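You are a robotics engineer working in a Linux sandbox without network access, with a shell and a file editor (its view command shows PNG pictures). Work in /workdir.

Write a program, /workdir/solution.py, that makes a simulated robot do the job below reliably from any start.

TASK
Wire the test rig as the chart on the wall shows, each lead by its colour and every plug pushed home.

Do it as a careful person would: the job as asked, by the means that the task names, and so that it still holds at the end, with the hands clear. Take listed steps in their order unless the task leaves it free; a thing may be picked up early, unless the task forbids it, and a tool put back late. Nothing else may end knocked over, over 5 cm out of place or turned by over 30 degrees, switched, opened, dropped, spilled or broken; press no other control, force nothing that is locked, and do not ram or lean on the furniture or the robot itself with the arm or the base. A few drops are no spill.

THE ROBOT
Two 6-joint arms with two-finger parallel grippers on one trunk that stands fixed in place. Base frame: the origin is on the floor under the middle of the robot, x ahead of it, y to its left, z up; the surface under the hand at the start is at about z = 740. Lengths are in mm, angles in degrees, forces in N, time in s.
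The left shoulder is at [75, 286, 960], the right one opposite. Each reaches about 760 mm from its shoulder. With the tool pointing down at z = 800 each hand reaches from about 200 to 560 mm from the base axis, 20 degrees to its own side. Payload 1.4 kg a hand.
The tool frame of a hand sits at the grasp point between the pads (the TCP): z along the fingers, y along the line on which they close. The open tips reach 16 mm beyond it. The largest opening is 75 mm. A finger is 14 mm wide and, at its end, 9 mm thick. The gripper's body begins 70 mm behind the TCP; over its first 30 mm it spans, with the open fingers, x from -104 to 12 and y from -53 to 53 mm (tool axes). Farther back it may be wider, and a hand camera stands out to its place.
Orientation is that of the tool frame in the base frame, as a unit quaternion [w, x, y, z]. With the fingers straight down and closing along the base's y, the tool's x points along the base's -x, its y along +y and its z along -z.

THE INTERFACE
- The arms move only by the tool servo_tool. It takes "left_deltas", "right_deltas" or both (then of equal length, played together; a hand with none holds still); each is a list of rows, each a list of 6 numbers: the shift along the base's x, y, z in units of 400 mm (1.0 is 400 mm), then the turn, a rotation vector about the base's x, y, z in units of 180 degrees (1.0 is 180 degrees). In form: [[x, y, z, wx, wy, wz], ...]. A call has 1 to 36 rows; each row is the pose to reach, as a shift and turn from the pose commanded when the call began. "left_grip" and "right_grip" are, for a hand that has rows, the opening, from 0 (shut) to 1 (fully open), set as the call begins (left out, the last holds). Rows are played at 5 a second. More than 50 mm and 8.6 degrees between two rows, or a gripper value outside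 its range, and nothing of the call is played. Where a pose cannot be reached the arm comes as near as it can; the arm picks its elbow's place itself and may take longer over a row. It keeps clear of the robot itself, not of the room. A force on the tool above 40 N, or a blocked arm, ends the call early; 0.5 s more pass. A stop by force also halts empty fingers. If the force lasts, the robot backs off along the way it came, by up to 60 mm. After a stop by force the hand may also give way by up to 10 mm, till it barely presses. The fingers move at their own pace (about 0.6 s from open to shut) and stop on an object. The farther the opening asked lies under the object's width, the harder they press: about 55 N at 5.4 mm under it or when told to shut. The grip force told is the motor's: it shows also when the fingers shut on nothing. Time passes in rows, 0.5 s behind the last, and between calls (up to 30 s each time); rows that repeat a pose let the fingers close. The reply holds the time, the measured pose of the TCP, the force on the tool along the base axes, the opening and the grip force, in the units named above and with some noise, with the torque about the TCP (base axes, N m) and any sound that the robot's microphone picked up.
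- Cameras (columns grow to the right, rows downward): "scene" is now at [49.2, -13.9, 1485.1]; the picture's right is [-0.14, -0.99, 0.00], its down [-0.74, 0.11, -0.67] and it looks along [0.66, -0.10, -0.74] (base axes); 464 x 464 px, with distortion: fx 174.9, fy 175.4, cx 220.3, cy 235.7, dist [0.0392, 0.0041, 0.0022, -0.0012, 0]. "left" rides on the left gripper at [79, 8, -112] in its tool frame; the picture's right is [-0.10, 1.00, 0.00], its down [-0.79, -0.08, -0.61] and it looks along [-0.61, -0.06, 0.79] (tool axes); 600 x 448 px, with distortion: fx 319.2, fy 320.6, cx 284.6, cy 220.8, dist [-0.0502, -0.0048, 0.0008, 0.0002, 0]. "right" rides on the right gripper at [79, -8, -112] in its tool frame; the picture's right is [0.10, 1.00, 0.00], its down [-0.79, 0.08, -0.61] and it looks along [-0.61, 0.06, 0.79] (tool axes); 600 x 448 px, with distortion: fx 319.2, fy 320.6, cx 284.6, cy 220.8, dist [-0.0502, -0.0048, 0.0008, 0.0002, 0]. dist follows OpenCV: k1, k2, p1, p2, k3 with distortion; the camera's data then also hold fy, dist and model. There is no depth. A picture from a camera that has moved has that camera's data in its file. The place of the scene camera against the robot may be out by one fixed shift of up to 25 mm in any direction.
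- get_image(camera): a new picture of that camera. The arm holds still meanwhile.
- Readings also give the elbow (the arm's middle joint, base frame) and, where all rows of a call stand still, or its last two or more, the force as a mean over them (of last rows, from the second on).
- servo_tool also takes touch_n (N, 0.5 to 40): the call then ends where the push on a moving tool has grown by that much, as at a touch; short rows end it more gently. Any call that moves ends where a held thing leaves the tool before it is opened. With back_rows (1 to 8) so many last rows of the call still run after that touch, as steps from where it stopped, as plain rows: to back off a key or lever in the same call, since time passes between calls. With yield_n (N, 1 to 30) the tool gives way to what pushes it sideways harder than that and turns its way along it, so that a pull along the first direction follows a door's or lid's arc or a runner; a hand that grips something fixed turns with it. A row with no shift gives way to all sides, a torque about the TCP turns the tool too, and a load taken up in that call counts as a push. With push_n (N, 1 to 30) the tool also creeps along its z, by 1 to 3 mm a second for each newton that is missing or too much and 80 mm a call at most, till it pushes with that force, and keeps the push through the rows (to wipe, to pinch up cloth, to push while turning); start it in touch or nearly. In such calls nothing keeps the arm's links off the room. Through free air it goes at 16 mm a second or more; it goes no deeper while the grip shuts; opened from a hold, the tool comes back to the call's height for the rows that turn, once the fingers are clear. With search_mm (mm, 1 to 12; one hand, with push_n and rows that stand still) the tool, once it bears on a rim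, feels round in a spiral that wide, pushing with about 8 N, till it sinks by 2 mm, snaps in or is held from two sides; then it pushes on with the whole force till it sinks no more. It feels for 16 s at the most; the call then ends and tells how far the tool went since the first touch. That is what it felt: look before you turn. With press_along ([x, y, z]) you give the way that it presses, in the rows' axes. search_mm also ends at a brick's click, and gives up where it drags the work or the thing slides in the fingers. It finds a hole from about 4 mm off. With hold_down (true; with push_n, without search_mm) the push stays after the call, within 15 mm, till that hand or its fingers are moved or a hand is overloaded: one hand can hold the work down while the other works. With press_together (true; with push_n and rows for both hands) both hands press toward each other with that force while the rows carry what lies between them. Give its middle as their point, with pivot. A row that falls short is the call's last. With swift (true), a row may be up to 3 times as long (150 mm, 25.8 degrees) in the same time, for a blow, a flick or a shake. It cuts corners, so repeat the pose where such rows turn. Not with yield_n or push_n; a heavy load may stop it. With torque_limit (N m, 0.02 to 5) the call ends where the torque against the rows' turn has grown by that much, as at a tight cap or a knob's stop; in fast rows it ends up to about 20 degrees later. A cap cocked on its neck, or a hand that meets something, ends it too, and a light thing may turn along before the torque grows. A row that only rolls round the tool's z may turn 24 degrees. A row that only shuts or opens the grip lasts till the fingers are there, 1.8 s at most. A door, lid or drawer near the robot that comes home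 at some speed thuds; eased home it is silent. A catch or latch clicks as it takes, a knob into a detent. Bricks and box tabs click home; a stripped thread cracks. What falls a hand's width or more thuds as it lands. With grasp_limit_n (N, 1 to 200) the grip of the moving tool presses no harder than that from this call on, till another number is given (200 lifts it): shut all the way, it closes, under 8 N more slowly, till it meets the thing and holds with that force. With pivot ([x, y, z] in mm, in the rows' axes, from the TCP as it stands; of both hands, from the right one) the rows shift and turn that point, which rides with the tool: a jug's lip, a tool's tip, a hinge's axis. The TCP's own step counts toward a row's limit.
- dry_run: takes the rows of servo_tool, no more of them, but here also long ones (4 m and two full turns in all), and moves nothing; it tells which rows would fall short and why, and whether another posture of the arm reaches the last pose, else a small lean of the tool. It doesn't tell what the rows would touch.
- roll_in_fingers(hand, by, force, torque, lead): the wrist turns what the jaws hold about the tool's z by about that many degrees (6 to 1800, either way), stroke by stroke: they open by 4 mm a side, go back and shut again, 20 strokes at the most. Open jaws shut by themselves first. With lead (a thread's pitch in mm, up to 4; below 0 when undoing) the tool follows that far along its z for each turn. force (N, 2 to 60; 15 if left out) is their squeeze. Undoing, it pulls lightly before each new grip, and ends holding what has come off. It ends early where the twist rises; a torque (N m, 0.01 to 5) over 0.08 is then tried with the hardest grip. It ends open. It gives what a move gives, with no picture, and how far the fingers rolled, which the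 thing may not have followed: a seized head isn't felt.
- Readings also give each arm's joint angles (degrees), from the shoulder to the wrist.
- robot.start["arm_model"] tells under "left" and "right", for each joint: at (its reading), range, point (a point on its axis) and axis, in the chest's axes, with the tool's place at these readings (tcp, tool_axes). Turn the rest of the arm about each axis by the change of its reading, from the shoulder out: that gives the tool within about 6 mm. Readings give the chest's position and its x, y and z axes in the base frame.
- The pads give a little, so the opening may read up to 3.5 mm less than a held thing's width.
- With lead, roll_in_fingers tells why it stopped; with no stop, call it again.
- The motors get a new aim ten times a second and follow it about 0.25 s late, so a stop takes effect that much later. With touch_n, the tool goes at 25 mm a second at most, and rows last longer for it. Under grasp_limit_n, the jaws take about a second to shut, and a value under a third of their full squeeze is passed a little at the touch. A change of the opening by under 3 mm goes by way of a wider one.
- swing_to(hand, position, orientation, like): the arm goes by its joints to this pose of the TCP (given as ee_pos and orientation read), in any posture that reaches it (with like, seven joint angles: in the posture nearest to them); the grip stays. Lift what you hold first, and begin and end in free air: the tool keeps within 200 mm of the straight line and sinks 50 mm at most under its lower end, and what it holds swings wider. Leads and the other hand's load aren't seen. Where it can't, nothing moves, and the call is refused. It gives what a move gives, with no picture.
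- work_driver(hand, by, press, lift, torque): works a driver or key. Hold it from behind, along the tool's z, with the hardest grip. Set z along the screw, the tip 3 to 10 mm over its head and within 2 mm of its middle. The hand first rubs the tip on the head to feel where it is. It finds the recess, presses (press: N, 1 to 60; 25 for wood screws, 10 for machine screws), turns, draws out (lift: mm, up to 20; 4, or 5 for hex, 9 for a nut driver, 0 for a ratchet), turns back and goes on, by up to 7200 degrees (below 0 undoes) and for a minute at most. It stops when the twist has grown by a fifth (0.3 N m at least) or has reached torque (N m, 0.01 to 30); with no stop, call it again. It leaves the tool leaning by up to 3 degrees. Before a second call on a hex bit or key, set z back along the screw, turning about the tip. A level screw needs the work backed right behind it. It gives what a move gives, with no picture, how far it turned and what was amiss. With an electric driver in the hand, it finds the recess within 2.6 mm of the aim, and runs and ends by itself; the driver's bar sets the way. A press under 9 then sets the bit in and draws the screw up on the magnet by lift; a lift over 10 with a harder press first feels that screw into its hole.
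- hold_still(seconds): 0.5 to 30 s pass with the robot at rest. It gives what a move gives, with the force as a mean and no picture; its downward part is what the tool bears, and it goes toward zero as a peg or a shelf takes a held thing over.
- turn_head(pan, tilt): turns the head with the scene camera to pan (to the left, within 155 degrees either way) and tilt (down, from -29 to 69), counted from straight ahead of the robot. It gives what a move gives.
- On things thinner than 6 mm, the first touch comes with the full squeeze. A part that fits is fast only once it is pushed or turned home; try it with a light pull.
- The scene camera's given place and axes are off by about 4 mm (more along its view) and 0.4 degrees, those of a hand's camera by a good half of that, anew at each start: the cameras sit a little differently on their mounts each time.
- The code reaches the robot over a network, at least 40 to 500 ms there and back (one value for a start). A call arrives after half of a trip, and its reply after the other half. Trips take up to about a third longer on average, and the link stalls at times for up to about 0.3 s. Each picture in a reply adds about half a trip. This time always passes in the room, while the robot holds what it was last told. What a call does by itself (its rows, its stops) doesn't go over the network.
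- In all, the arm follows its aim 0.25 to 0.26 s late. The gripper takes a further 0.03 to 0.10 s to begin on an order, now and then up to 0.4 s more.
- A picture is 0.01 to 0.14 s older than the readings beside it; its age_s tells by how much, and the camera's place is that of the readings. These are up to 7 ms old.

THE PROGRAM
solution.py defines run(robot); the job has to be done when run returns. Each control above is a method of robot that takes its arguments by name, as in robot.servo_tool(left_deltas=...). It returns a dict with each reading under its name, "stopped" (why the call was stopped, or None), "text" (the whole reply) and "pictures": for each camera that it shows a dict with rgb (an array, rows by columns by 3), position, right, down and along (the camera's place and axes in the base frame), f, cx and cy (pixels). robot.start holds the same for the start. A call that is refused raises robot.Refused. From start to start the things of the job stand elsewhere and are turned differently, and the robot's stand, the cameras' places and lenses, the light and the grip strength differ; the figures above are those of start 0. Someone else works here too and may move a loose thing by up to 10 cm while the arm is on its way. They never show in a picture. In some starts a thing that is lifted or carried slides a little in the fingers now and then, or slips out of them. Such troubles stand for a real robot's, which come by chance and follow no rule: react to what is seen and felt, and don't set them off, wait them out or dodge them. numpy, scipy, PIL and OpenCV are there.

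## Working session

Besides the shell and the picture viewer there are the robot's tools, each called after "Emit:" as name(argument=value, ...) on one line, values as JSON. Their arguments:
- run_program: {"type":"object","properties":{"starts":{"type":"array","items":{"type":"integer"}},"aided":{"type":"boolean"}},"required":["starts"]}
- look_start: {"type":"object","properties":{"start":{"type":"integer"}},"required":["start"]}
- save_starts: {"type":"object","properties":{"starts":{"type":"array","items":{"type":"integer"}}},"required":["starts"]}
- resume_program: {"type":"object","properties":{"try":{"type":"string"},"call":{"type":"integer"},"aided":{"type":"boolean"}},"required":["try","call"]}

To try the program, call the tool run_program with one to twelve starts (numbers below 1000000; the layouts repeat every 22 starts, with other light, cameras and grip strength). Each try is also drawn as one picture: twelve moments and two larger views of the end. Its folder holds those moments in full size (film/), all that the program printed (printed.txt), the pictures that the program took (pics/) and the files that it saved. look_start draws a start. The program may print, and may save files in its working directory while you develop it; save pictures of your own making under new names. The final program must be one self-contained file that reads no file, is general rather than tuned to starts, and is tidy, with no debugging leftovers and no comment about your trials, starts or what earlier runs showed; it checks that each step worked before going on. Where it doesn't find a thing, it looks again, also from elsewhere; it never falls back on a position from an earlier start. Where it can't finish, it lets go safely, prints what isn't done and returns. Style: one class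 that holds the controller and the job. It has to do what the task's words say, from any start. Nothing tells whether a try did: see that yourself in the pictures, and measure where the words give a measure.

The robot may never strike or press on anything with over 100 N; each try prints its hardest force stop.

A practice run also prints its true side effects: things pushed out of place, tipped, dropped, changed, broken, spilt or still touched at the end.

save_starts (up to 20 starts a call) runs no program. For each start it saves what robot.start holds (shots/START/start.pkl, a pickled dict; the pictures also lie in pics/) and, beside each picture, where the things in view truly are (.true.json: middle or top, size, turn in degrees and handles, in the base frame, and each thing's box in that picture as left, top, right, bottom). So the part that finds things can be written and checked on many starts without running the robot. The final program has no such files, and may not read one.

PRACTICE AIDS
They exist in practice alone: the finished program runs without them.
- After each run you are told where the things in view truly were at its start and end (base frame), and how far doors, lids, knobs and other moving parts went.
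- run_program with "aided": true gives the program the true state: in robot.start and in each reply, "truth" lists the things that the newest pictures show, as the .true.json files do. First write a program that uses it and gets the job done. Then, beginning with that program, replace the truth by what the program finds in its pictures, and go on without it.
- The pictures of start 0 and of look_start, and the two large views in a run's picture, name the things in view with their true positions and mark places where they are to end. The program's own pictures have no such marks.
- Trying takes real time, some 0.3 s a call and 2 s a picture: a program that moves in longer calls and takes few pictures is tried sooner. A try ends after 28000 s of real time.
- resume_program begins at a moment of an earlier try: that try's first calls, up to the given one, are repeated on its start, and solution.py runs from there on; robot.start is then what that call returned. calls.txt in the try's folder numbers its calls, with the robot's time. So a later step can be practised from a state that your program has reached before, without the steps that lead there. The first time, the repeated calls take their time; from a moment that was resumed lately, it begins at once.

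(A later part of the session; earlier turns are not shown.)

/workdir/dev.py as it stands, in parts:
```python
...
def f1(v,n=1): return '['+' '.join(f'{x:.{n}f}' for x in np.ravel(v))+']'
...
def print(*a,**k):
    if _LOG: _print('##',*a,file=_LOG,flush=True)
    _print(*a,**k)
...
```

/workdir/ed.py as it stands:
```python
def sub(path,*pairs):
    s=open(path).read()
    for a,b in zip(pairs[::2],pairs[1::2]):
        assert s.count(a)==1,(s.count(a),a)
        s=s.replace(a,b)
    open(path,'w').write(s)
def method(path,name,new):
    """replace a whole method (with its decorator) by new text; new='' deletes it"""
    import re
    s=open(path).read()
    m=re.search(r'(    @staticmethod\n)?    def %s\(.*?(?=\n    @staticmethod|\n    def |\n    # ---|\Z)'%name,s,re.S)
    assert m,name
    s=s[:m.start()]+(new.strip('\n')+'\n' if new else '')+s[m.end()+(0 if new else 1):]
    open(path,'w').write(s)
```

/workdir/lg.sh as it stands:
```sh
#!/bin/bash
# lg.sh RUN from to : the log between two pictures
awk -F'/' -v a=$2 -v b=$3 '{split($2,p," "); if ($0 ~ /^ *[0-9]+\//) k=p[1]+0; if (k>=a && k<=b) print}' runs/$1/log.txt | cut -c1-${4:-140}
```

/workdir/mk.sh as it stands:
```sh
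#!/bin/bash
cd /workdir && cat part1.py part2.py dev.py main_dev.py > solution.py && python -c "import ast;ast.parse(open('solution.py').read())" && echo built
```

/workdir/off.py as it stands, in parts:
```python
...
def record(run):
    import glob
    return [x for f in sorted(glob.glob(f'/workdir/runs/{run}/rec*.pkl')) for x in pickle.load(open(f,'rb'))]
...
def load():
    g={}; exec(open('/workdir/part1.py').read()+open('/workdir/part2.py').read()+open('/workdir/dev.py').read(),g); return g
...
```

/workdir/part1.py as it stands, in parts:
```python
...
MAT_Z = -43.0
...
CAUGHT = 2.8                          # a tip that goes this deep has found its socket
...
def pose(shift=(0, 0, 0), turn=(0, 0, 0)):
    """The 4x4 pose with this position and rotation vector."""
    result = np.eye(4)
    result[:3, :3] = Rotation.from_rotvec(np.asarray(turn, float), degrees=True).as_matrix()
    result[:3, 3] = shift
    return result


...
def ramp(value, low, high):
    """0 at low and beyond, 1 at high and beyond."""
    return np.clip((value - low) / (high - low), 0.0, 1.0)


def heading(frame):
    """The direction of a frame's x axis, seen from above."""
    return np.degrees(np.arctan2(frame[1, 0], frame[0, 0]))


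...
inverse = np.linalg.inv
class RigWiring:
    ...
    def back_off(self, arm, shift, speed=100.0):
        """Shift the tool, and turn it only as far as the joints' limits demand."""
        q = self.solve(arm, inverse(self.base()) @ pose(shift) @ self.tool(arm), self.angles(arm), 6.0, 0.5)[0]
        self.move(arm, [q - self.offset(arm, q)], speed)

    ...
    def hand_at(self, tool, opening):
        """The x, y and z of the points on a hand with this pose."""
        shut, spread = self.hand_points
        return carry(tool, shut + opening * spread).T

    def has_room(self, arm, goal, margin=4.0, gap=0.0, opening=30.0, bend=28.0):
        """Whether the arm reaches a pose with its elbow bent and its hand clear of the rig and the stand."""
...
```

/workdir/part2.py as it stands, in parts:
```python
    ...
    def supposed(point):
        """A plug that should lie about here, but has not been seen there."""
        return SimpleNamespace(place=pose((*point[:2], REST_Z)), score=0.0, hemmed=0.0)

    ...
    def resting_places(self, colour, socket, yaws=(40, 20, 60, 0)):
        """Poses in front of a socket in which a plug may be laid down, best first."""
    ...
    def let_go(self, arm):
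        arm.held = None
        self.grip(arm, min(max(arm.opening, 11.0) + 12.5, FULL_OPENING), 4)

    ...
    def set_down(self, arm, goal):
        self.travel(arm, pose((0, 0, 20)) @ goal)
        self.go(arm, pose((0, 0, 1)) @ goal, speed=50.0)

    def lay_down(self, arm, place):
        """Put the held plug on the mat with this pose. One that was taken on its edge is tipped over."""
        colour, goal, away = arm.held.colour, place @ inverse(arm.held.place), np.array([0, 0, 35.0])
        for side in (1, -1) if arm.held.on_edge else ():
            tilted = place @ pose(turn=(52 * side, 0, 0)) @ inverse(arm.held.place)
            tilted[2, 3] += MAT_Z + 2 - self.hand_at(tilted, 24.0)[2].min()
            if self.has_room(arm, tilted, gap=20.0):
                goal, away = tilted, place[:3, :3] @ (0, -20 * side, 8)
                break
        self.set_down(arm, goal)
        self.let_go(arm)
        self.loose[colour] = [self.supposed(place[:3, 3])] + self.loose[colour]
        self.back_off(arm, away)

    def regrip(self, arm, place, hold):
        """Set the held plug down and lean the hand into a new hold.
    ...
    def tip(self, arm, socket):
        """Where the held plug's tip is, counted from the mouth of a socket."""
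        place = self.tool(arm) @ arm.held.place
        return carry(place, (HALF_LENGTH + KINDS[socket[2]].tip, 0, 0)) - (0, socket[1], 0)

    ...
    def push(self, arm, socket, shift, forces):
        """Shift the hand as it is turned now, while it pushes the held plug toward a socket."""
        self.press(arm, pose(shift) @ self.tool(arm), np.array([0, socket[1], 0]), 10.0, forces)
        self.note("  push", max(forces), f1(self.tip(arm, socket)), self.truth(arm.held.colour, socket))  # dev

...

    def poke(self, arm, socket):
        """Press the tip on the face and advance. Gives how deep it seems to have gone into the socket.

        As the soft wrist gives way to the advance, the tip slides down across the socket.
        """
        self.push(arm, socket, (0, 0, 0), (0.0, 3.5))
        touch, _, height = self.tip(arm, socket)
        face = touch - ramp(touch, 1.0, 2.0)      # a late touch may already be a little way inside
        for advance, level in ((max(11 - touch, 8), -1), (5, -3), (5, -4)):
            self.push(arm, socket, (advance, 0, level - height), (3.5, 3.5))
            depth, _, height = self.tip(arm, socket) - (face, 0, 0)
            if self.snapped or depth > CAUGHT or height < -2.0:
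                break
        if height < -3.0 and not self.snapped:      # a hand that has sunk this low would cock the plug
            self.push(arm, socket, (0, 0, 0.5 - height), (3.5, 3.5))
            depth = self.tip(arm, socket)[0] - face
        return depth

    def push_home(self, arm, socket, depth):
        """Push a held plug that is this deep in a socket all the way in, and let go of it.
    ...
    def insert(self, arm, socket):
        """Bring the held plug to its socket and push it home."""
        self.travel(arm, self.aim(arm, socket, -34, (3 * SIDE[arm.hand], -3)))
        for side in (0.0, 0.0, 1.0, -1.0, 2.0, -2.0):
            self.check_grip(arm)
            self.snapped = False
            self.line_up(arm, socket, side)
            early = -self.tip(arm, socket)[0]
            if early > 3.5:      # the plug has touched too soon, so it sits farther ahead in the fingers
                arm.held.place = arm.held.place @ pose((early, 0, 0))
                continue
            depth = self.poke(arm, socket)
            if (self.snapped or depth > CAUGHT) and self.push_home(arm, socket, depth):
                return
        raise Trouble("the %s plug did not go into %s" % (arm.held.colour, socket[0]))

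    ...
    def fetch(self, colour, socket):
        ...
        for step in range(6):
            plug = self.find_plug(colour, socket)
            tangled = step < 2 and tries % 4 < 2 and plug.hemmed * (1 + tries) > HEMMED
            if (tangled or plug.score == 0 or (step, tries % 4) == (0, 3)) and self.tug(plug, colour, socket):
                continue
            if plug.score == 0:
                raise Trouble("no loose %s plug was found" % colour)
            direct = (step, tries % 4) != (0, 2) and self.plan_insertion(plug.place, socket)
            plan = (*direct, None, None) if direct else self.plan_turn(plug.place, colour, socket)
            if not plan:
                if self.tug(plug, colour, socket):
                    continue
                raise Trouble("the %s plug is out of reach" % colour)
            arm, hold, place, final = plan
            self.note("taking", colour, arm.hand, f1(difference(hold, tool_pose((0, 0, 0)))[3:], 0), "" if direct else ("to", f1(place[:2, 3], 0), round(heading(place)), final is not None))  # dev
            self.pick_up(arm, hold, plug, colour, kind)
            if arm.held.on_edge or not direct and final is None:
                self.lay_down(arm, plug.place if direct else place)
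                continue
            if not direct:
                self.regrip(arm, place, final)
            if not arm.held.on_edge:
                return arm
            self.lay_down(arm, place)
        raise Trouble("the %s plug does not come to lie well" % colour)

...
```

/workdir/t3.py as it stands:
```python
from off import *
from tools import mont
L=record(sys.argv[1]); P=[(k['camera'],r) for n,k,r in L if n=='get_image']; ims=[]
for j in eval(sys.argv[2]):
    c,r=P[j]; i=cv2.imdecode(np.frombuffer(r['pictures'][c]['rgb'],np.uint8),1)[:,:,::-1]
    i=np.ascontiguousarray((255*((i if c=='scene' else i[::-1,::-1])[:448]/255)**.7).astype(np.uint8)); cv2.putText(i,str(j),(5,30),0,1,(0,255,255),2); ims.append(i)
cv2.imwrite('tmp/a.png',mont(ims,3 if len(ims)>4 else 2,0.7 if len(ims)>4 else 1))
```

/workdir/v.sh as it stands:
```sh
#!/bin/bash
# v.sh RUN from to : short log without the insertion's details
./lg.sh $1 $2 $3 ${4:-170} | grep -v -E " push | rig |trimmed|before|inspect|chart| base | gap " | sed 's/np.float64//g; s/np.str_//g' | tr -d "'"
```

View /workdir/tmp/a.png

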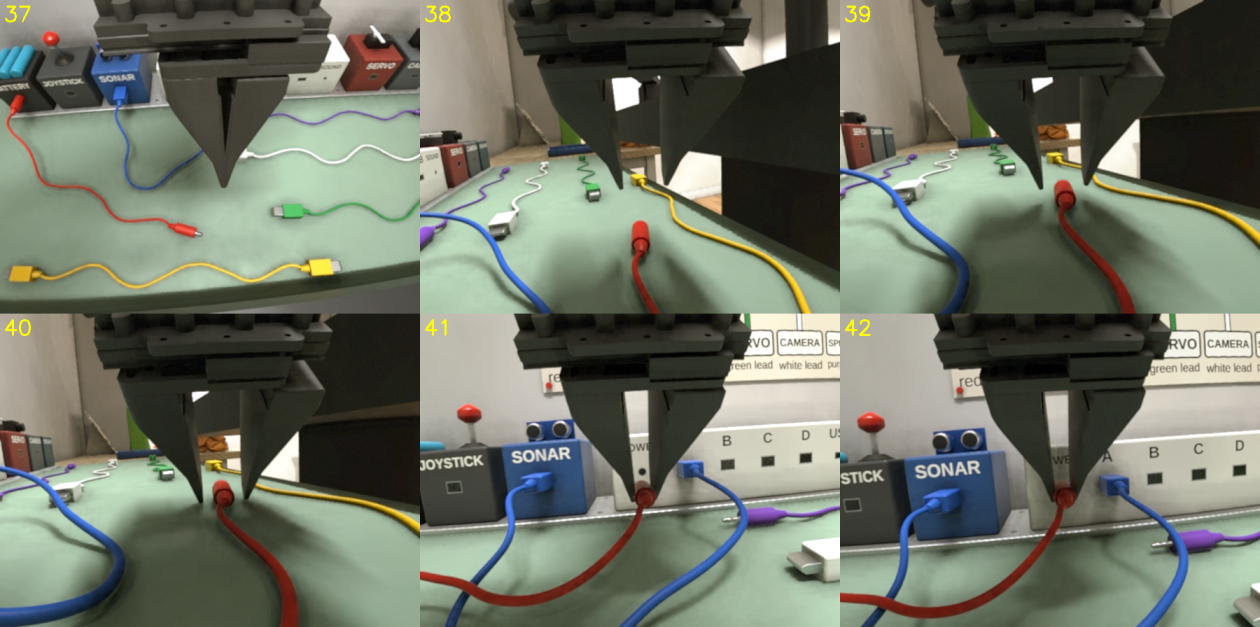

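```bash
cd /workdir && cat t80.py; cat off.py
```

```text
# true minus modelled tip depth at the first line-up, against the twist at the grip
import sys,re,glob,numpy as np
rows=[]
for f in sorted(sum([glob.glob(f'runs/{p}*/log.txt') for p in sys.argv[1:]],[])):
    L=open(f).read().replace('np.float64','').split('\n'); tw=None
    for l in L:
        if ' base ' in l: bx=-float(re.search(r'base \[(\S+)',l)[1]); face=min((457.5,507.5,557.5),key=lambda x:abs(x-bx))
        if '=====' in l: col=l.split('=====')[1].split()[0]
        m=re.search(r"taking \w+ \w+ \[(\S+) (\S+) (\S+)\] ?(.*)",l)
        if m:
            T=bool(m[4].strip()); tw=abs(float(m[3])); want=float(m[4].split(',')[2]) if T else None; first=True
        m=re.search(r' at \[.*?\] (\S+) .*miss \[(.*)\]',l)
        if m: head=float(m[1]); miss=m[2]
        m=re.search(r'push 0.0 \[(\S+) \S+ (\S+)\] T\[(\S+) \S+ (\S+)\] (\S+) (\S+)',l)
        if m and first:
            first=False; tip={'red':10,'white':9,'purple':14}.get(col,13)
            rows.append((T,abs(head-want) if T else tw,float(m[3])+13+tip-face-float(m[1]),col,float(m[5])+90,f.split('/')[1],miss))
for T in (False,True):
    for lo,hi in ((0,5),(5,13),(13,20),(20,50)):
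        r=[x[2] for x in rows if x[0]==T and lo<=x[1]<hi]
        if r: print(T,lo,hi,len(r),np.percentile(r,[5,25,50,75,95]).round(1))
for r in sorted(rows,key=lambda r:r[1]):
    if r[0]: print(round(r[1]),round(r[2],1),*r[3:])
import pickle, numpy as np, cv2, importlib, sys
np.set_printoptions(precision=2,suppress=True,linewidth=170)
class Fake:
    class Refused(Exception): pass
    def __init__(s,start): s.start=start
def start(n): return pickle.load(open(f'/workdir/shots/{n}/start.pkl','rb'))
def record(run):
    import glob
    return [x for f in sorted(glob.glob(f'/workdir/runs/{run}/rec*.pkl')) for x in pickle.load(open(f,'rb'))]
def rec(run):
    L=record(run)
    for n,k,r in L:
        for p in r.get('pictures',{}).values():
            p['rgb']=cv2.imdecode(np.frombuffer(p['rgb'],np.uint8),1)
    return L
class Replay:
    """answers picture requests from a record, in order"""
    class Refused(Exception): pass
    def __init__(s,run):
        s.L=rec(run); s.start=s.L[0][2]; s.i=0
        s.pics=[i for i,(n,k,r) in enumerate(s.L) if n=='get_image']; s.k=0
    def turn_head(s,**k): pass
    def get_image(s,camera):
        i=s.pics[s.k]; s.k+=1; s.i=i
        assert s.L[i][1]['camera']==camera,(s.L[i][1],camera)
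        return s.L[i][2]
    def sync(s,w,k=None):
        if k is not None: s.k=k
        i=s.pics[s.k]; c=s.L[i][1]['camera']
        for j in range(i,-1,-1):
            if 'left_ee_pos' in s.L[j][2]: w.reply=s.L[j][2]; break
        for a in w.arms.values(): w.take_reply(a,w.reply)
        return w.arms.get(c)
def bgr(view,g=0.7): return np.ascontiguousarray((255*(view.rgb/255)**g).astype(np.uint8)[:,:,::-1])
def draw(w,view,pts=None,scale=2,flip=True,col=(0,255,255),im=None):
    if im is None: im=cv2.resize(bgr(view),None,fx=scale,fy=scale,interpolation=cv2.INTER_CUBIC)
    if pts is None: pts=w.rig_edges[:,:3]
    for u,v in w.pixels(view,pts):
        if abs(u)<2000 and abs(v)<2000: cv2.circle(im,(int((u+.5)*scale*8),int((v+.5)*scale*8)),6,col,-1,cv2.LINE_AA,3)
    return np.ascontiguousarray(im[::-1,::-1]) if flip else im
def load():
    g={}; exec(open('/workdir/part1.py').read()+open('/workdir/part2.py').read()+open('/workdir/dev.py').read(),g); return g
class Moment:
    """the controller as it was just before picture k of a run"""
    def __init__(s,run,g):
        s.L=record(run); s.snaps=dict(pickle.load(open(f'/workdir/runs/{run}/snaps.pkl','rb'))); s.g=g
        s.pics=[i for i,(n,k,r) in enumerate(s.L) if n=='get_image']; s.start=s.L[0][2]
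    def reply(s,k):
        r=dict(s.L[s.pics[k]][2]); r['pictures']={c:dict(p,rgb=cv2.imdecode(np.frombuffer(p['rgb'],np.uint8),1)) for c,p in r['pictures'].items()}; return r
    def get_image(s,camera): s.last=s.reply(s.k); return s.last
    def at(s,k):
        if not hasattr(s,'w'): s.w=s.g['RigWiring'](Fake(s.start if 'arm_model' in s.start and 'left' in s.start['pictures'] else start(0)))
        w=s.w; w.__dict__.update(pickle.loads(s.snaps[k])); s.k=k; old(w); w.robot=SimpleNamespace(get_image=s.get_image,last=s.reply(k))
        a=w.arms[s.L[s.pics[k]][1]['camera']]; return w,a,w.look(a)
from types import SimpleNamespace

def old(w):
    for a in w.arms.values():
        if not hasattr(a,'link'):
            a.link=a.q; st=w.state.copy(); w.state[a.lasting]-=w.offset(a,a.q)-st[a.lasting]-st[a.passing]
```

```bash
cd /workdir && cat > t82.py <<'EOF'
# depth error at the first line-up, against the shift of the plug as the fingers shut, and the estimate's height
import sys,re,glob,numpy as np
from off import record
rows=[]
for f in sorted(sum([glob.glob(f'runs/{p}*/log.txt') for p in sys.argv[1:]],[])):
    run=f.split('/')[1]
    L=open(f).read().replace('np.float64','').split('\n'); R=record(run)
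    for l in L:
        if ' base ' in l: bx=-float(re.search(r'base \[(\S+)',l)[1]); face=min((457.5,507.5,557.5),key=lambda x:abs(x-bx))
        if '=====' in l: col=l.split('=====')[1].split()[0]
        m=re.search(r"taking \w+ \w+ \[(\S+) (\S+) (\S+)\] ?(.*)",l)
        if m: T=bool(m[4].strip()); first=True; ats=[]
        m=re.search(r'hover \(\'\[(.*?)\]\', (\S+),',l)
        if m: ats=[[float(x) for x in m[1].split()]]
        m=re.search(r' at \[(.*?)\] (\S+) (\S+) miss \[(.*)\]',l)
        if m: head=float(m[2]); miss=[float(x) for x in m[4].split()]; ats.append([float(x) for x in m[1].split()]); share=m[3]
        m=re.search(r'(\d+)/.* width',l)
        if m and first:
            n=int(m[1]); ax=np.array([np.cos(np.radians(head)),np.sin(np.radians(head)),0])
            def tr(i):
                T=[t for t in R[i][2].get('truth',[]) if t['name']==col+' plug']
                hand=[k for k in R[n][1] if k.endswith('_deltas')][0].split('_')[0]
                e=np.array(R[n][2][hand+'_ee_pos'])
                return min((np.array(t['centre']) for t in T),key=lambda c:np.linalg.norm(c-e),default=None)
            a,b=tr(n-1),tr(n)
            d=(b-a)@ax if a is not None and b is not None else np.nan
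            dz=(b-a)[2] if a is not None and b is not None else np.nan
            A=np.array(ats); drift=(A[-1]-A[0])@ax
            info=(d,dz,A[-1][2]+36.5,drift,miss[0],miss[2])
        m=re.search(r'push 0.0 \[(\S+) \S+ (\S+)\] T\[(\S+) \S+ (\S+)\] (\S+) (\S+)',l)
        if m and first:
            first=False; tip={'red':10,'white':9,'purple':14}.get(col,13)
            rows.append((float(m[3])+13+tip-face-float(m[1]),*info,T,col,run))
    del R
import pickle; pickle.dump(rows,open('tmp/t82.pkl','wb'))
EOF
python t82.py 032 033 034; python - <<'EOF'
import pickle,numpy as np
np.set_printoptions(precision=1,suppress=True,linewidth=170)
rows=pickle.load(open('/workdir/tmp/t82.pkl','rb'))
for c in ('red','purple','white','yellow','green','blue'):
    A=np.array([r[:7] for r in rows if r[8]==c]); 
    if len(A)==0: continue
    ok=np.isfinite(A).all(1)
    print(c,len(A),'mean',np.nanmean(A,0),'sd',np.nanstd(A,0),'corr',np.corrcoef(A[ok].T)[0].round(2))
print('err shift dz estz drift missx missz')
for r in sorted(rows)[:16]+sorted(rows)[-6:]: print(np.array(r[:7]),*r[7:])
EOF
```

```text
red 67 mean [-3.3  0.4  0.3  1.4  0.4  0.1  0.9] sd [2.6 1.  0.7 1.2 1.3 1.  1. ] corr [ 1.   0.4 -0.  -0.1  0.2 -0.1 -0.1]
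white 67 mean [ 0.4  0.3  0.9  2.1 -2.   0.2  0.1] sd [ 2.4  0.7  0.2  1.1 13.6  1.   0.9] corr [ 1.   0.2 -0.2 -0.2 -0.  -0.1  0.1]
yellow 66 mean [ 0.7  0.5  0.9  2.5 -0.4  0.3  0.1] sd [2.1 1.1 0.3 1.3 0.7 0.8 0.8] corr [ 1.   0.4  0.1 -0.4  0.1 -0.3  0. ]
green 69 mean [ 1.8  0.9  0.8  2.3 -0.4  0.   0.1] sd [2.7 1.5 0.6 1.2 0.8 1.2 1.1] corr [ 1.   0.7 -0.5 -0.1  0.4 -0.  -0.3]
blue 66 mean [ 1.4  0.4  0.9  2.  -0.6  0.1  0.2] sd [1.4 0.7 0.3 1.4 0.8 0.9 0.8] corr [ 1.   0.4  0.1 -0.4  0.2  0.  -0.1]
err shift dz estz drift missx missz
[-10.7   0.    1.    0.1   0.6   0.8   0.9] True red 034_start107
[-7.9  0.6  0.   3.2 -1.2  0.7  1.5] False red 034_start108
[-7.4  0.9  1.   0.7 -1.3  0.9 -0. ] False white 032_start76
[-7.   0.2  0.   2.1  0.2 -0.6  1.2] False red 032_start80
[-6.9 -0.   0.   2.1  0.6  1.5  1. ] False red 032_start76
[-6.9  0.4  0.   2.3  1.  -0.6  1.4] False red 033_start71
[-6.3  0.8  1.   2.4  0.2  0.3  1. ] False red 034_start99
[-6.1 -0.2  0.   1.7 -0.1  0.9  0.9] False red 033_start73
[-6.1  0.  -1.   2.4 -0.7 -0.1  0.6] False red 033_start67
[-6.  -0.9  1.   0.2  0.6 -0.3  0.2] False red 033_start66
[-6.  -0.3  1.   0.5  0.2  1.6  3.3] True red 034_start103
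[-6.   0.8  1.   1.7  1.6 -1.3  1. ] False red 034_start108
[-5.6 -0.9  0.   0.2 -0.2  0.6  0.2] False red 034_start94
[-5.5 -0.2  1.   1.2 -0.4  2.2 -0.1] False red 032_start78
[-5.5  0.   1.   1.8  0.1 -1.5  0.1] False red 032_start81
[-5.4  0.5  0.   2.4 -1.   0.3  0.9] False red 032_start82
[ 6.7  3.5  1.  -0.9  0.5  1.8  1.3] True red 032_start82
[ 7.4  5.3  0.   1.4  1.5 -0.8 -0.7] True green 032_start85
[ 7.6  3.3  0.   3.4 -0.  -2.5 -2. ] True green 034_start107
[ 9.7  5.6  1.   2.1  0.2 -0.8  1.5] True yellow 032_start83
[10.3  2.7  1.   3.   0.5  1.  -2.3] True green 034_start104
[12.5  7.4 -2.  -2.1 -0.3  2.   2.3] True green 034_start98
```

```bash
cd /workdir && cat > tmp/e1.py <<'EOF'
from ed import *
method('part2.py','poke','''
    def poke(self, arm, socket):
        """Press the tip on the face and advance. Gives how deep it has gone into the socket, None if it missed.

        As the soft wrist gives way to the advance, the tip slides down across the socket.
        """
        self.push(arm, socket, (0, 0, 0), (0.0, 3.5))
        touch, _, height = self.tip(arm, socket)
        caught = touch + CAUGHT - ramp(touch, 1.0, 2.0)      # a late touch may already be a little way inside
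        for advance, level in ((max(11 - touch, 8), -1), (5, -3), (5, -4)):
            self.push(arm, socket, (advance, 0, level - height), (3.5, 3.5))
            depth, _, height = self.tip(arm, socket)
            if self.snapped or depth > caught or height < -2.0:
                break
        if height < -3.0 and not self.snapped:      # a hand that has sunk this low would cock the plug
            self.push(arm, socket, (0, 0, 0.5 - height), (3.5, 3.5))
            depth = self.tip(arm, socket)[0]
        return depth - min(touch, 1.0) if self.snapped or depth > caught else None
''')
sub('part2.py','''            if (self.snapped or depth > CAUGHT) and self.push_home(arm, socket, depth):''','''            if depth is not None and self.push_home(arm, socket, depth):''')
EOF
PYTHONPATH=. python tmp/e1.py && ./mk.sh; ./v.sh 034_start96 30 92 200
```

```text
built
  82/ 30   held 0.9 48 [0.1 2.4 -3.8]
  89/ 30   heard snap
  95/ 31 ===== yellow JOYSTICK clock 173.8 real 213
  97/ 32 seen yellow [-46 394] [([-40 311], 103, [0.95 0.00])]
  99/ 33 taking yellow left [-65 -7 -156] (to, [-120 290], 70, False)
 101/ 34   hover ([-41.8 307.2 -35.9], 105, [0.70 0.51])
 103/ 35   at [-42.6 308.4 -34.5] 104 0.54 miss [0.0 1.3 12.8]
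 105/ 36   at [-43.2 308.6 -33.5] 103 0.6 miss [0.7 1.1 -2.3]
 106/ 36   width 11.6 52.2
 113/ 37 seen yellow [-120 290] [([-97 322], 119, [1.02 0.00]), ([-158 47], -84, [0.98 0.00])]
 115/ 38 taking yellow left [0 0 -24] (to, [-120 290], 40, True)
 117/ 39   hover ([-99.6 324.4 -37.0], 113, [1.01 0.69])
 119/ 40   at [-98.7 325.0 -36.8] 114 0.46 miss [-1.0 0.4 13.7]
 121/ 41   at [-100.0 324.9 -36.9] 114 0.48 miss [-1.0 -2.0 0.6]
 122/ 41   width 11.6 51.8
 130/ 42 seen yellow [-120 290] [([-124 306], 75, [1.09 0.00]), ([-164 47], -84, [0.94 0.00])]
 130/ 42 taking yellow left [-3 -40 -10] 
 132/ 43   hover ([-122.8 314.9 -35.2], 104, [0.68 0.35])
## yellow plug for JOYSTICK: the plug is out of reach
 133/ 43 ===== red BATTERY clock 252.6 real 280
 136/ 44 seen red [-270 312] [([-269 313], 100, [1.15 0.00])]
 138/ 45 taking red left [1 12 -12] (to, [-120 372], 40, True)
 140/ 46   hover ([-268.4 310.4 -36.9], 100, [1.13 0.83])
 142/ 47   at [-268.3 310.6 -37.0] 100 0.95 miss [-0.1 0.7 13.8]
 144/ 48   at [-268.3 310.6 -36.8] 100 0.91 miss [0.2 0.2 -0.3]
 145/ 48   width 11.8 51.9
 149/ 49   hover ([-118.3 372.4 -36.8], 41, [1.16 0.89])
 151/ 50   at [-117.9 371.9 -37.0] 41 0.92 miss [-0.2 0.1 1.1]
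 152/ 50   width 11.3 52.0
 157/ 52   held 0.72 33 [-0.1 0.3 0.3]
 161/ 52   heard snap
 167/ 53 ===== red POWER clock 321.6 real 354
 169/ 54 seen red [-170 58] [([-201 113], -106, [1.12 0.00])]
 169/ 54 taking red left [0 -45 0] 
 171/ 55   hover ([-202.0 115.9 -35.0], -109, [0.94 0.49])
 173/ 56   at [-202.4 114.2 -34.3] -107 0.69 miss [-4.3 -3.0 10.9]
 175/ 57   at [-202.8 112.9 -34.0] -107 0.8 miss [-2.8 -1.8 -1.1]
 176/ 57   width 11.3 51.7
 182/ 59   held 0.94 44 [0.6 0.6 1.5]
 188/ 59   heard snap
 194/ 60 ===== yellow JOYSTICK clock 377.6 real 430
 196/ 61 seen yellow [-124 306] [([-124 308], 69, [1.04 0.00])]
 196/ 61 taking yellow left [-4 -45 -9] 
 198/ 62   hover ([-120.2 320.7 -34.4], 92, [0.60 0.28])
## yellow plug for JOYSTICK: the plug is out of reach
 200/ 62 ===== yellow B clock 390.4 real 441
 203/ 63 seen yellow [-164 47] [([-158 53], -87, [1.01 0.00]), ([-116 318], 70, [0.86 0.00])]
 203/ 63 taking yellow left [0 -45 0] 
 205/ 64   hover ([-168.1 48.1 -33.5], -91, [0.89 0.54])
 207/ 65   at [-168.1 47.5 -35.8] -91 0.55 miss [0.6 1.6 18.1]
 209/ 66   at [-167.7 46.5 -34.9] -91 0.7 miss [-0.6 0.5 -0.0]
 210/ 66   width 11.8 51.9
 218/ 67 seen yellow [-158 53] [([-156 59], -83, [1.05 0.00]), ([-120 314], 78, [0.89 0.00])]
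 218/ 67 taking yellow left [0 -45 0] 
 220/ 68   hover ([-161.4 54.3 -33.7], -85, [0.90 0.56])
 222/ 69   at [-161.8 54.7 -30.9] -85 0.49 miss [0.4 0.4 11.2]
 224/ 70   at [-161.7 54.5 -30.4] -85 0.57 miss [-0.5 -0.4 -0.0]
 225/ 70   width 11.6 51.6
 233/ 71 seen yellow [-156 59] [([-153 61], -83, [0.98 0.00]), ([-119 314], 94, [0.74 0.00])]
 233/ 71 taking yellow left [0 -45 0] 
 235/ 72   hover ([-158.0 54.6 -34.3], -83, [0.95 0.71])
 237/ 73   at [-158.5 52.8 -35.9] -82 0.61 miss [-1.7 0.7 15.0]
 239/ 74   at [-158.4 52.7 -35.4] -81 0.58 miss [0.6 0.5 0.2]
 240/ 74   width 11.7 52.1
 248/ 75 seen yellow [-153 61] [([-152 68], -77, [1.08 0.00]), ([-119 313], 92, [0.82 0.00])]
 248/ 75 taking yellow left [0 -45 0] 
 250/ 76   hover ([-156.7 61.2 -34.3], -77, [0.89 0.51])
 252/ 77   at [-157.4 62.5 -31.0] -77 0.58 miss [0.0 -0.2 9.6]
 254/ 78   at [-157.3 62.5 -30.5] -77 0.64 miss [-0.1 0.5 -0.6]
 255/ 78   width 12.1 51.9
 263/ 79 seen yellow [-152 68] [([-149 70], -77, [1.04 0.00]), ([-123 314], -110, [0.86 0.00])]
 263/ 79 taking yellow left [0 -45 0] 
 265/ 80   hover ([-153.4 61.9 -34.7], -77, [0.88 0.53])
 267/ 81   at [-153.9 63.7 -31.0] -77 0.64 miss [-0.3 -0.3 8.9]
 269/ 82   at [-153.9 63.0 -30.7] -77 0.65 miss [0.4 -1.5 -0.2]
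 270/ 82   width 11.7 51.8
 278/ 83 seen yellow [-149 70] [([-149 67], -76, [1.04 0.00]), ([-123 316], 65, [0.93 0.00])]
 278/ 83 taking yellow left [0 -45 0] 
 280/ 84   hover ([-152.9 59.2 -34.7], -75, [0.88 0.48])
 282/ 85   at [-153.6 60.9 -30.9] -75 0.72 miss [1.2 -0.5 8.7]
 284/ 86   at [-153.3 60.5 -31.1] -75 0.72 miss [-0.4 -0.1 -0.4]
 285/ 86   width 11.8 51.9
## yellow plug for B: the yellow plug does not come to lie well
 292/ 86 ===== yellow B clock 562.0 real 643
 295/ 87 seen yellow [-149 67] [([-133 313], 64, [1.02 0.00]), ([-147 65], -95, [0.98 0.00])]
 295/ 87 taking yellow left [0 -45 0] 
 297/ 88   hover ([-151.6 57.7 -34.5], -89, [0.84 0.36])
 299/ 89   at [-151.6 55.3 -36.8] -90 0.5 miss [-3.3 0.1 15.5]
 301/ 90   at [-151.1 55.1 -36.1] -89 0.61 miss [-1.1 -0.5 0.7]
 302/ 90   width 11.4 52.1
   !! ["left hand out of reach, approached as far as the arm can: row 4 (row 4: the arm would meet the robots body; short by 4.0 mm and 0.0 degrees)"]
## yellow plug for B: the arm was stopped: out of reach
 312/ 90 ===== white CAMERA clock 608.2 real 686
 316/ 91 seen white [-33 -382] [([-34 -382], -84, [1.14 0.00]), ([-67 -31], 92, [0.80 0.01])]
 318/ 92 tug white [-34 -382] (right, [-50 -314], -60, 30, [-6 24 12 -107 29 35 -116 68 4])
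```

```bash
cd /workdir && ./v.sh 034_start102 56 72 200
```

```text
 208/ 56 ===== red BATTERY clock 481.5 real 483
 210/ 57 seen red [-237 397] [([-226 366], 112, [1.07 0.00])]
 212/ 58 taking red left [-3 -15 -24] (to, [-120 372], 40, True)
 214/ 59   hover ([-225.3 369.4 -36.7], 113, [1.13 0.87])
 216/ 60   at [-225.5 369.4 -35.0] 115 0.89 miss [0.6 0.2 11.9]
 218/ 61   at [-225.7 369.0 -35.1] 115 0.88 miss [0.3 1.0 1.8]
## red plug for BATTERY: the arm was stopped: stopped in row 1 (left hand): the force on the tool passed its limit at 40 N (the readings are from after the stop); the commanded pose is now the measure
 222/ 61 ===== red BATTERY clock 509.8 real 511
 225/ 62 seen red [-226 366] [([-227 362], 108, [1.15 0.00])]
 227/ 63 taking red left [0 0 -24] (to, [-120 372], 40, True)
 229/ 64   hover ([-226.0 364.2 -36.7], 109, [1.15 0.91])
 231/ 65   at [-226.2 363.8 -36.0] 110 0.96 miss [0.2 1.5 12.9]
 233/ 66   at [-226.3 364.8 -36.4] 109 0.87 miss [-0.1 1.6 1.1]
 234/ 66   width 11.3 50.9
 239/ 67   hover ([-123.0 370.0 -35.9], 63, [1.15 0.96])
 241/ 68   at [-123.1 369.2 -34.4] 63 0.92 miss [1.6 -1.6 2.7]
 242/ 68   width 11.2 51.1
 247/ 70   held 0.94 48 [0.2 0.5 -0.3]
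 251/ 70   heard snap
 257/ 71 ===== purple SPEAKER clock 591.2 real 583
 261/ 72 seen purple [-101 -421] [([-100 -419], -88, [1.10 0.00]), ([-110 -85], 87, [0.66 0.00])]
 261/ 72 taking purple right [0 -45 0] 
```

```bash
cd /workdir && python t3.py 034_start96 "[32,36,37,41,42,43,62,63,66,67,70,86]"; ./v.sh 034_start96 137 162 200
```

```text
 489/137 ===== yellow JOYSTICK clock 966.0 real 1100
 499/141 seen yellow [-133 313] [([-138 315], 59, [1.14 0.00]), ([-136 33], -79, [0.92 0.00])]
 501/142 taking yellow left [0 -30 0] (to, [-150 290], 40, True)
 503/143   hover ([-138.2 316.5 -35.9], 59, [1.04 0.70])
 505/144   at [-137.7 315.8 -35.2] 60 0.85 miss [-0.3 -0.2 12.2]
 507/145   at [-138.4 315.8 -35.2] 60 0.76 miss [-0.1 -0.9 -0.3]
 508/145   width 15.7 52.2
 513/146   hover ([-145.2 299.5 -35.0], 60, [0.85 0.62])
 515/147   at [-145.1 299.8 -34.9] 61 0.48 miss [-3.4 0.5 -0.5]
 517/148   at [-145.8 299.3 -34.7] 61 0.55 miss [3.9 1.3 -1.0]
 519/149   at [-146.0 299.7 -34.8] 61 0.83 miss [-0.3 -1.4 -0.7]
 520/149   width 16.0 51.8
 525/151   held 0.84 49 [-0.3 0.2 -1.1]
 530/151   heard snap
 536/152 ===== yellow B clock 1061.9 real 1196
 548/156 seen yellow [-136 33] [([-138 42], -88, [0.98 0.00])]
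 550/157 taking yellow left [0 -45 0] (to, [-90 40], -40, True)
 552/158   hover ([-143.2 39.8 -33.9], -88, [0.94 0.67])
 554/159   at [-143.8 39.2 -36.1] -87 0.48 miss [-1.5 -0.8 15.9]
 556/160   at [-143.9 39.4 -35.4] -87 0.63 miss [-1.1 -1.3 -0.1]
 557/160   width 11.4 51.9
 565/161 seen yellow [-90 40] [([-95 35], -50, [1.02 0.00])]
 565/161 taking yellow left [0 -45 0] 
 567/162   hover ([-97.0 37.0 -34.7], -52, [1.08 0.85])
```

View /workdir/tmp/a.png

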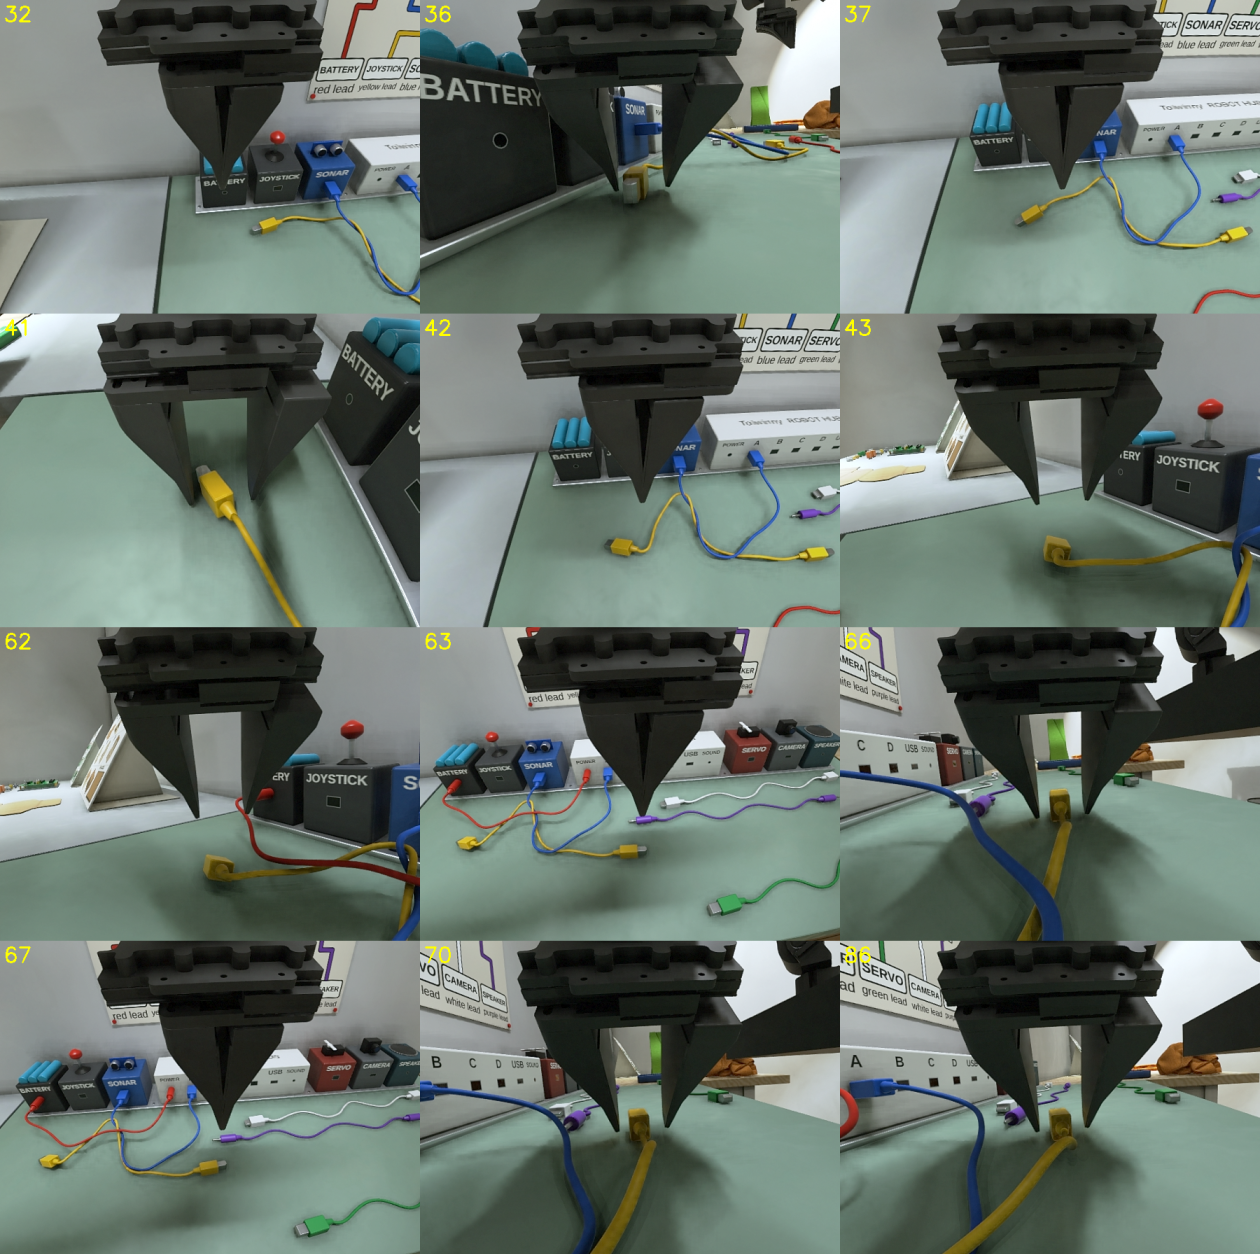

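```bash
cd /workdir && cat > tmp/e1.py <<'EOF'
from ed import *
method('part2.py','lay_down','''
    def lay_down(self, arm, place, away=(0, 0, 35)):
        """Put the held plug on the mat with this pose, and take the hand away."""
        colour = arm.held.colour
        self.set_down(arm, place @ inverse(arm.held.place))
        self.let_go(arm)
        self.loose[colour] = [self.supposed(place[:3, 3])] + self.loose[colour]
        self.back_off(arm, away)

    def tip_over(self, arm, place, socket, side):
        """Lay a plug that was taken on its edge flat: with this pose, or else where the hand has room to tilt."""
        hand = inverse(arm.held.place)
        spots = [place] + self.resting_places(arm.held.colour, socket)[:40]
        for spot, sign in itertools.product(spots, (side, -side)):
            tilted = spot @ pose(turn=(52 * sign, 0, 0))
            tilted[2, 3] += MAT_Z + 2 - self.hand_at(tilted @ hand, 24.0)[2].min()
            if self.has_room(arm, tilted @ hand, 6.0, 20.0):
                self.note("  tip over", f1(spot[:2, 3], 0), round(heading(spot)), sign)  # dev
                self.lay_down(arm, tilted, spot[:3, :3] @ (0, -20 * sign, 8))
                return
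        self.lay_down(arm, place)
''')
sub('part2.py','''            if arm.held.on_edge or not direct and final is None:
                self.lay_down(arm, plug.place if direct else place)
                continue
            if not direct:
                self.regrip(arm, place, final)
            if not arm.held.on_edge:
                return arm
            self.lay_down(arm, place)
''','''            if final is not None and not arm.held.on_edge:
                self.regrip(arm, place, final)
            if arm.held.on_edge:
                self.tip_over(arm, place, socket, (-1) ** step)
            elif direct or final is not None:
                return arm
            else:
                self.lay_down(arm, place)
''','''plan = (*direct, None, None) if direct''','''plan = (*direct, plug.place, None) if direct''')
EOF
PYTHONPATH=. python tmp/e1.py && ./mk.sh; python - <<'EOF'
from off import *
L=record('034_start102')
for i in range(213,224):
    n,k,r=L[i]
    if 'left_ee_pos' in r: print(i,n,{a:(len(b) if a.endswith('deltas') else b) for a,b in k.items() if a not in('like','orientation','position')},r['left_ee_pos'],r['left_ft_force'],r['left_grip_width'],r['stopped'])
EOF
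python t3.py 034_start102 "[58,59,60,61]"
```

```text
built
213 servo_tool {'left_deltas': 23, 'left_grip': np.float64(0.4586666666666667)} [229.6, 312.7, 801.4] [-0.4, 2.2, 2.7] 34.1 None
215 servo_tool {'left_deltas': 9} [232.1, 314.3, 765.2] [-0.1, -1.5, 1.7] 34.1 None
217 servo_tool {'left_deltas': 5} [231.7, 313.5, 754.9] [-1.8, 2.1, 9.6] 34.1 None
219 servo_tool {'left_deltas': 6, 'left_grip': 0.0} [230.7, 313.3, 755.0] [-0.1, -0.1, 0.7] 11.3 stopped in row 1 (left hand): the force on the tool passed its limit at 40 N (the readings are from after the stop); the commanded pose is now the measured one
220 swing_to {'hand': 'left'} [230.6, 313.5, 755.3] [1.7, -0.5, -1.1] 13.5 None
221 servo_tool {'left_deltas': 4, 'left_grip': 0.3466666666666667} [230.6, 313.7, 755.3] [0.6, 0.9, 0.4] 26.2 None
222 servo_tool {'left_deltas': 7} [230.4, 313.7, 797.1] [-0.2, 0.7, -2.1] 26.2 None
223 servo_tool {'left_deltas': 5} [228.8, 313.4, 838.1] [-0.6, 0.5, -2.3] 26.2 None
```

View /workdir/tmp/a.png

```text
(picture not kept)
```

```bash
cd /workdir && grep -n "def tip_over" -A16 part2.py && grep -n "def fetch" -A36 part2.py && grep -n "# dev" part1.py part2.py | wc -l && which pyflakes pylint flake8 pycodestyle; python -m pyflakes --version; python --version
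```

```text
391:    def tip_over(self, arm, place, socket, side):
392-        """Lay a plug that was taken on its edge flat: with this pose, or else where the hand has room to tilt."""
393-        hand = inverse(arm.held.place)
394-        spots = [place] + self.resting_places(arm.held.colour, socket)[:40]
395-        for spot, sign in itertools.product(spots, (side, -side)):
396-            tilted = spot @ pose(turn=(52 * sign, 0, 0))
397-            tilted[2, 3] += MAT_Z + 2 - self.hand_at(tilted @ hand, 24.0)[2].min()
398-            if self.has_room(arm, tilted @ hand, 6.0, 20.0):
399-                self.note("  tip over", f1(spot[:2, 3], 0), round(heading(spot)), sign)  # dev
400-                self.lay_down(arm, tilted, spot[:3, :3] @ (0, -20 * sign, 8))
401-                return
402-        self.lay_down(arm, place)
403-
404-    def regrip(self, arm, place, hold):
405-        """Set the held plug down and lean the hand into a new hold.
406-
407-        The loosened fingers keep the plug nearly straight. One that its lead has
653:    def fetch(self, colour, socket):
654-        """Get the plug for a socket into a hand, ready for plugging in. Gives that arm.
655-
656-        A plug that lies badly, or has given trouble where it lies, is first brought elsewhere.
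657-        """
658-        tries, kind = self.failures[socket], socket[2]
659-        for step in range(6):
660-            plug = self.find_plug(colour, socket)
661-            tangled = step < 2 and tries % 4 < 2 and plug.hemmed * (1 + tries) > HEMMED
662-            if (tangled or plug.score == 0 or (step, tries % 4) == (0, 3)) and self.tug(plug, colour, socket):
663-                continue
664-            if plug.score == 0:
665-                raise Trouble("no loose %s plug was found" % colour)
666-            direct = (step, tries % 4) != (0, 2) and self.plan_insertion(plug.place, socket)
667-            plan = (*direct, plug.place, None) if direct else self.plan_turn(plug.place, colour, socket)
668-            if not plan:
669-                if self.tug(plug, colour, socket):
670-                    continue
671-                raise Trouble("the %s plug is out of reach" % colour)
672-            arm, hold, place, final = plan
673-            self.note("taking", colour, arm.hand, f1(difference(hold, tool_pose((0, 0, 0)))[3:], 0), "" if direct else ("to", f1(place[:2, 3], 0), round(heading(place)), final is not None))  # dev
674-            self.pick_up(arm, hold, plug, colour, kind)
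675-            if final is not None and not arm.held.on_edge:
676-                self.regrip(arm, place, final)
677-            if arm.held.on_edge:
678-                self.tip_over(arm, place, socket, (-1) ** step)
679-            elif direct or final is not None:
680-                return arm
681-            else:
682-                self.lay_down(arm, place)
683-        raise Trouble("the %s plug does not come to lie well" % colour)
684-
685-    def connect(self, colour, socket):
686-        """Get a plug of this colour home in this socket: it has to be heard to snap and seen to sit close."""
687-        gap, tries = None, self.failures[socket]
688-        if socket in self.plugged or tries % 3 == 2:
689-            self.plugged[socket] = colour
25
Python 3.13.15which: no pyflakes in (/usr/local/sbin:/usr/local/bin:/usr/sbin:/usr/bin:/sbin:/bin)
which: no pylint in (/usr/local/sbin:/usr/local/bin:/usr/sbin:/usr/bin:/sbin:/bin)
which: no flake8 in (/usr/local/sbin:/usr/local/bin:/usr/sbin:/usr/bin:/sbin:/bin)
which: no pycodestyle in (/usr/local/sbin:/usr/local/bin:/usr/sbin:/usr/bin:/sbin:/bin)
python3.13: No module named pyflakes
```

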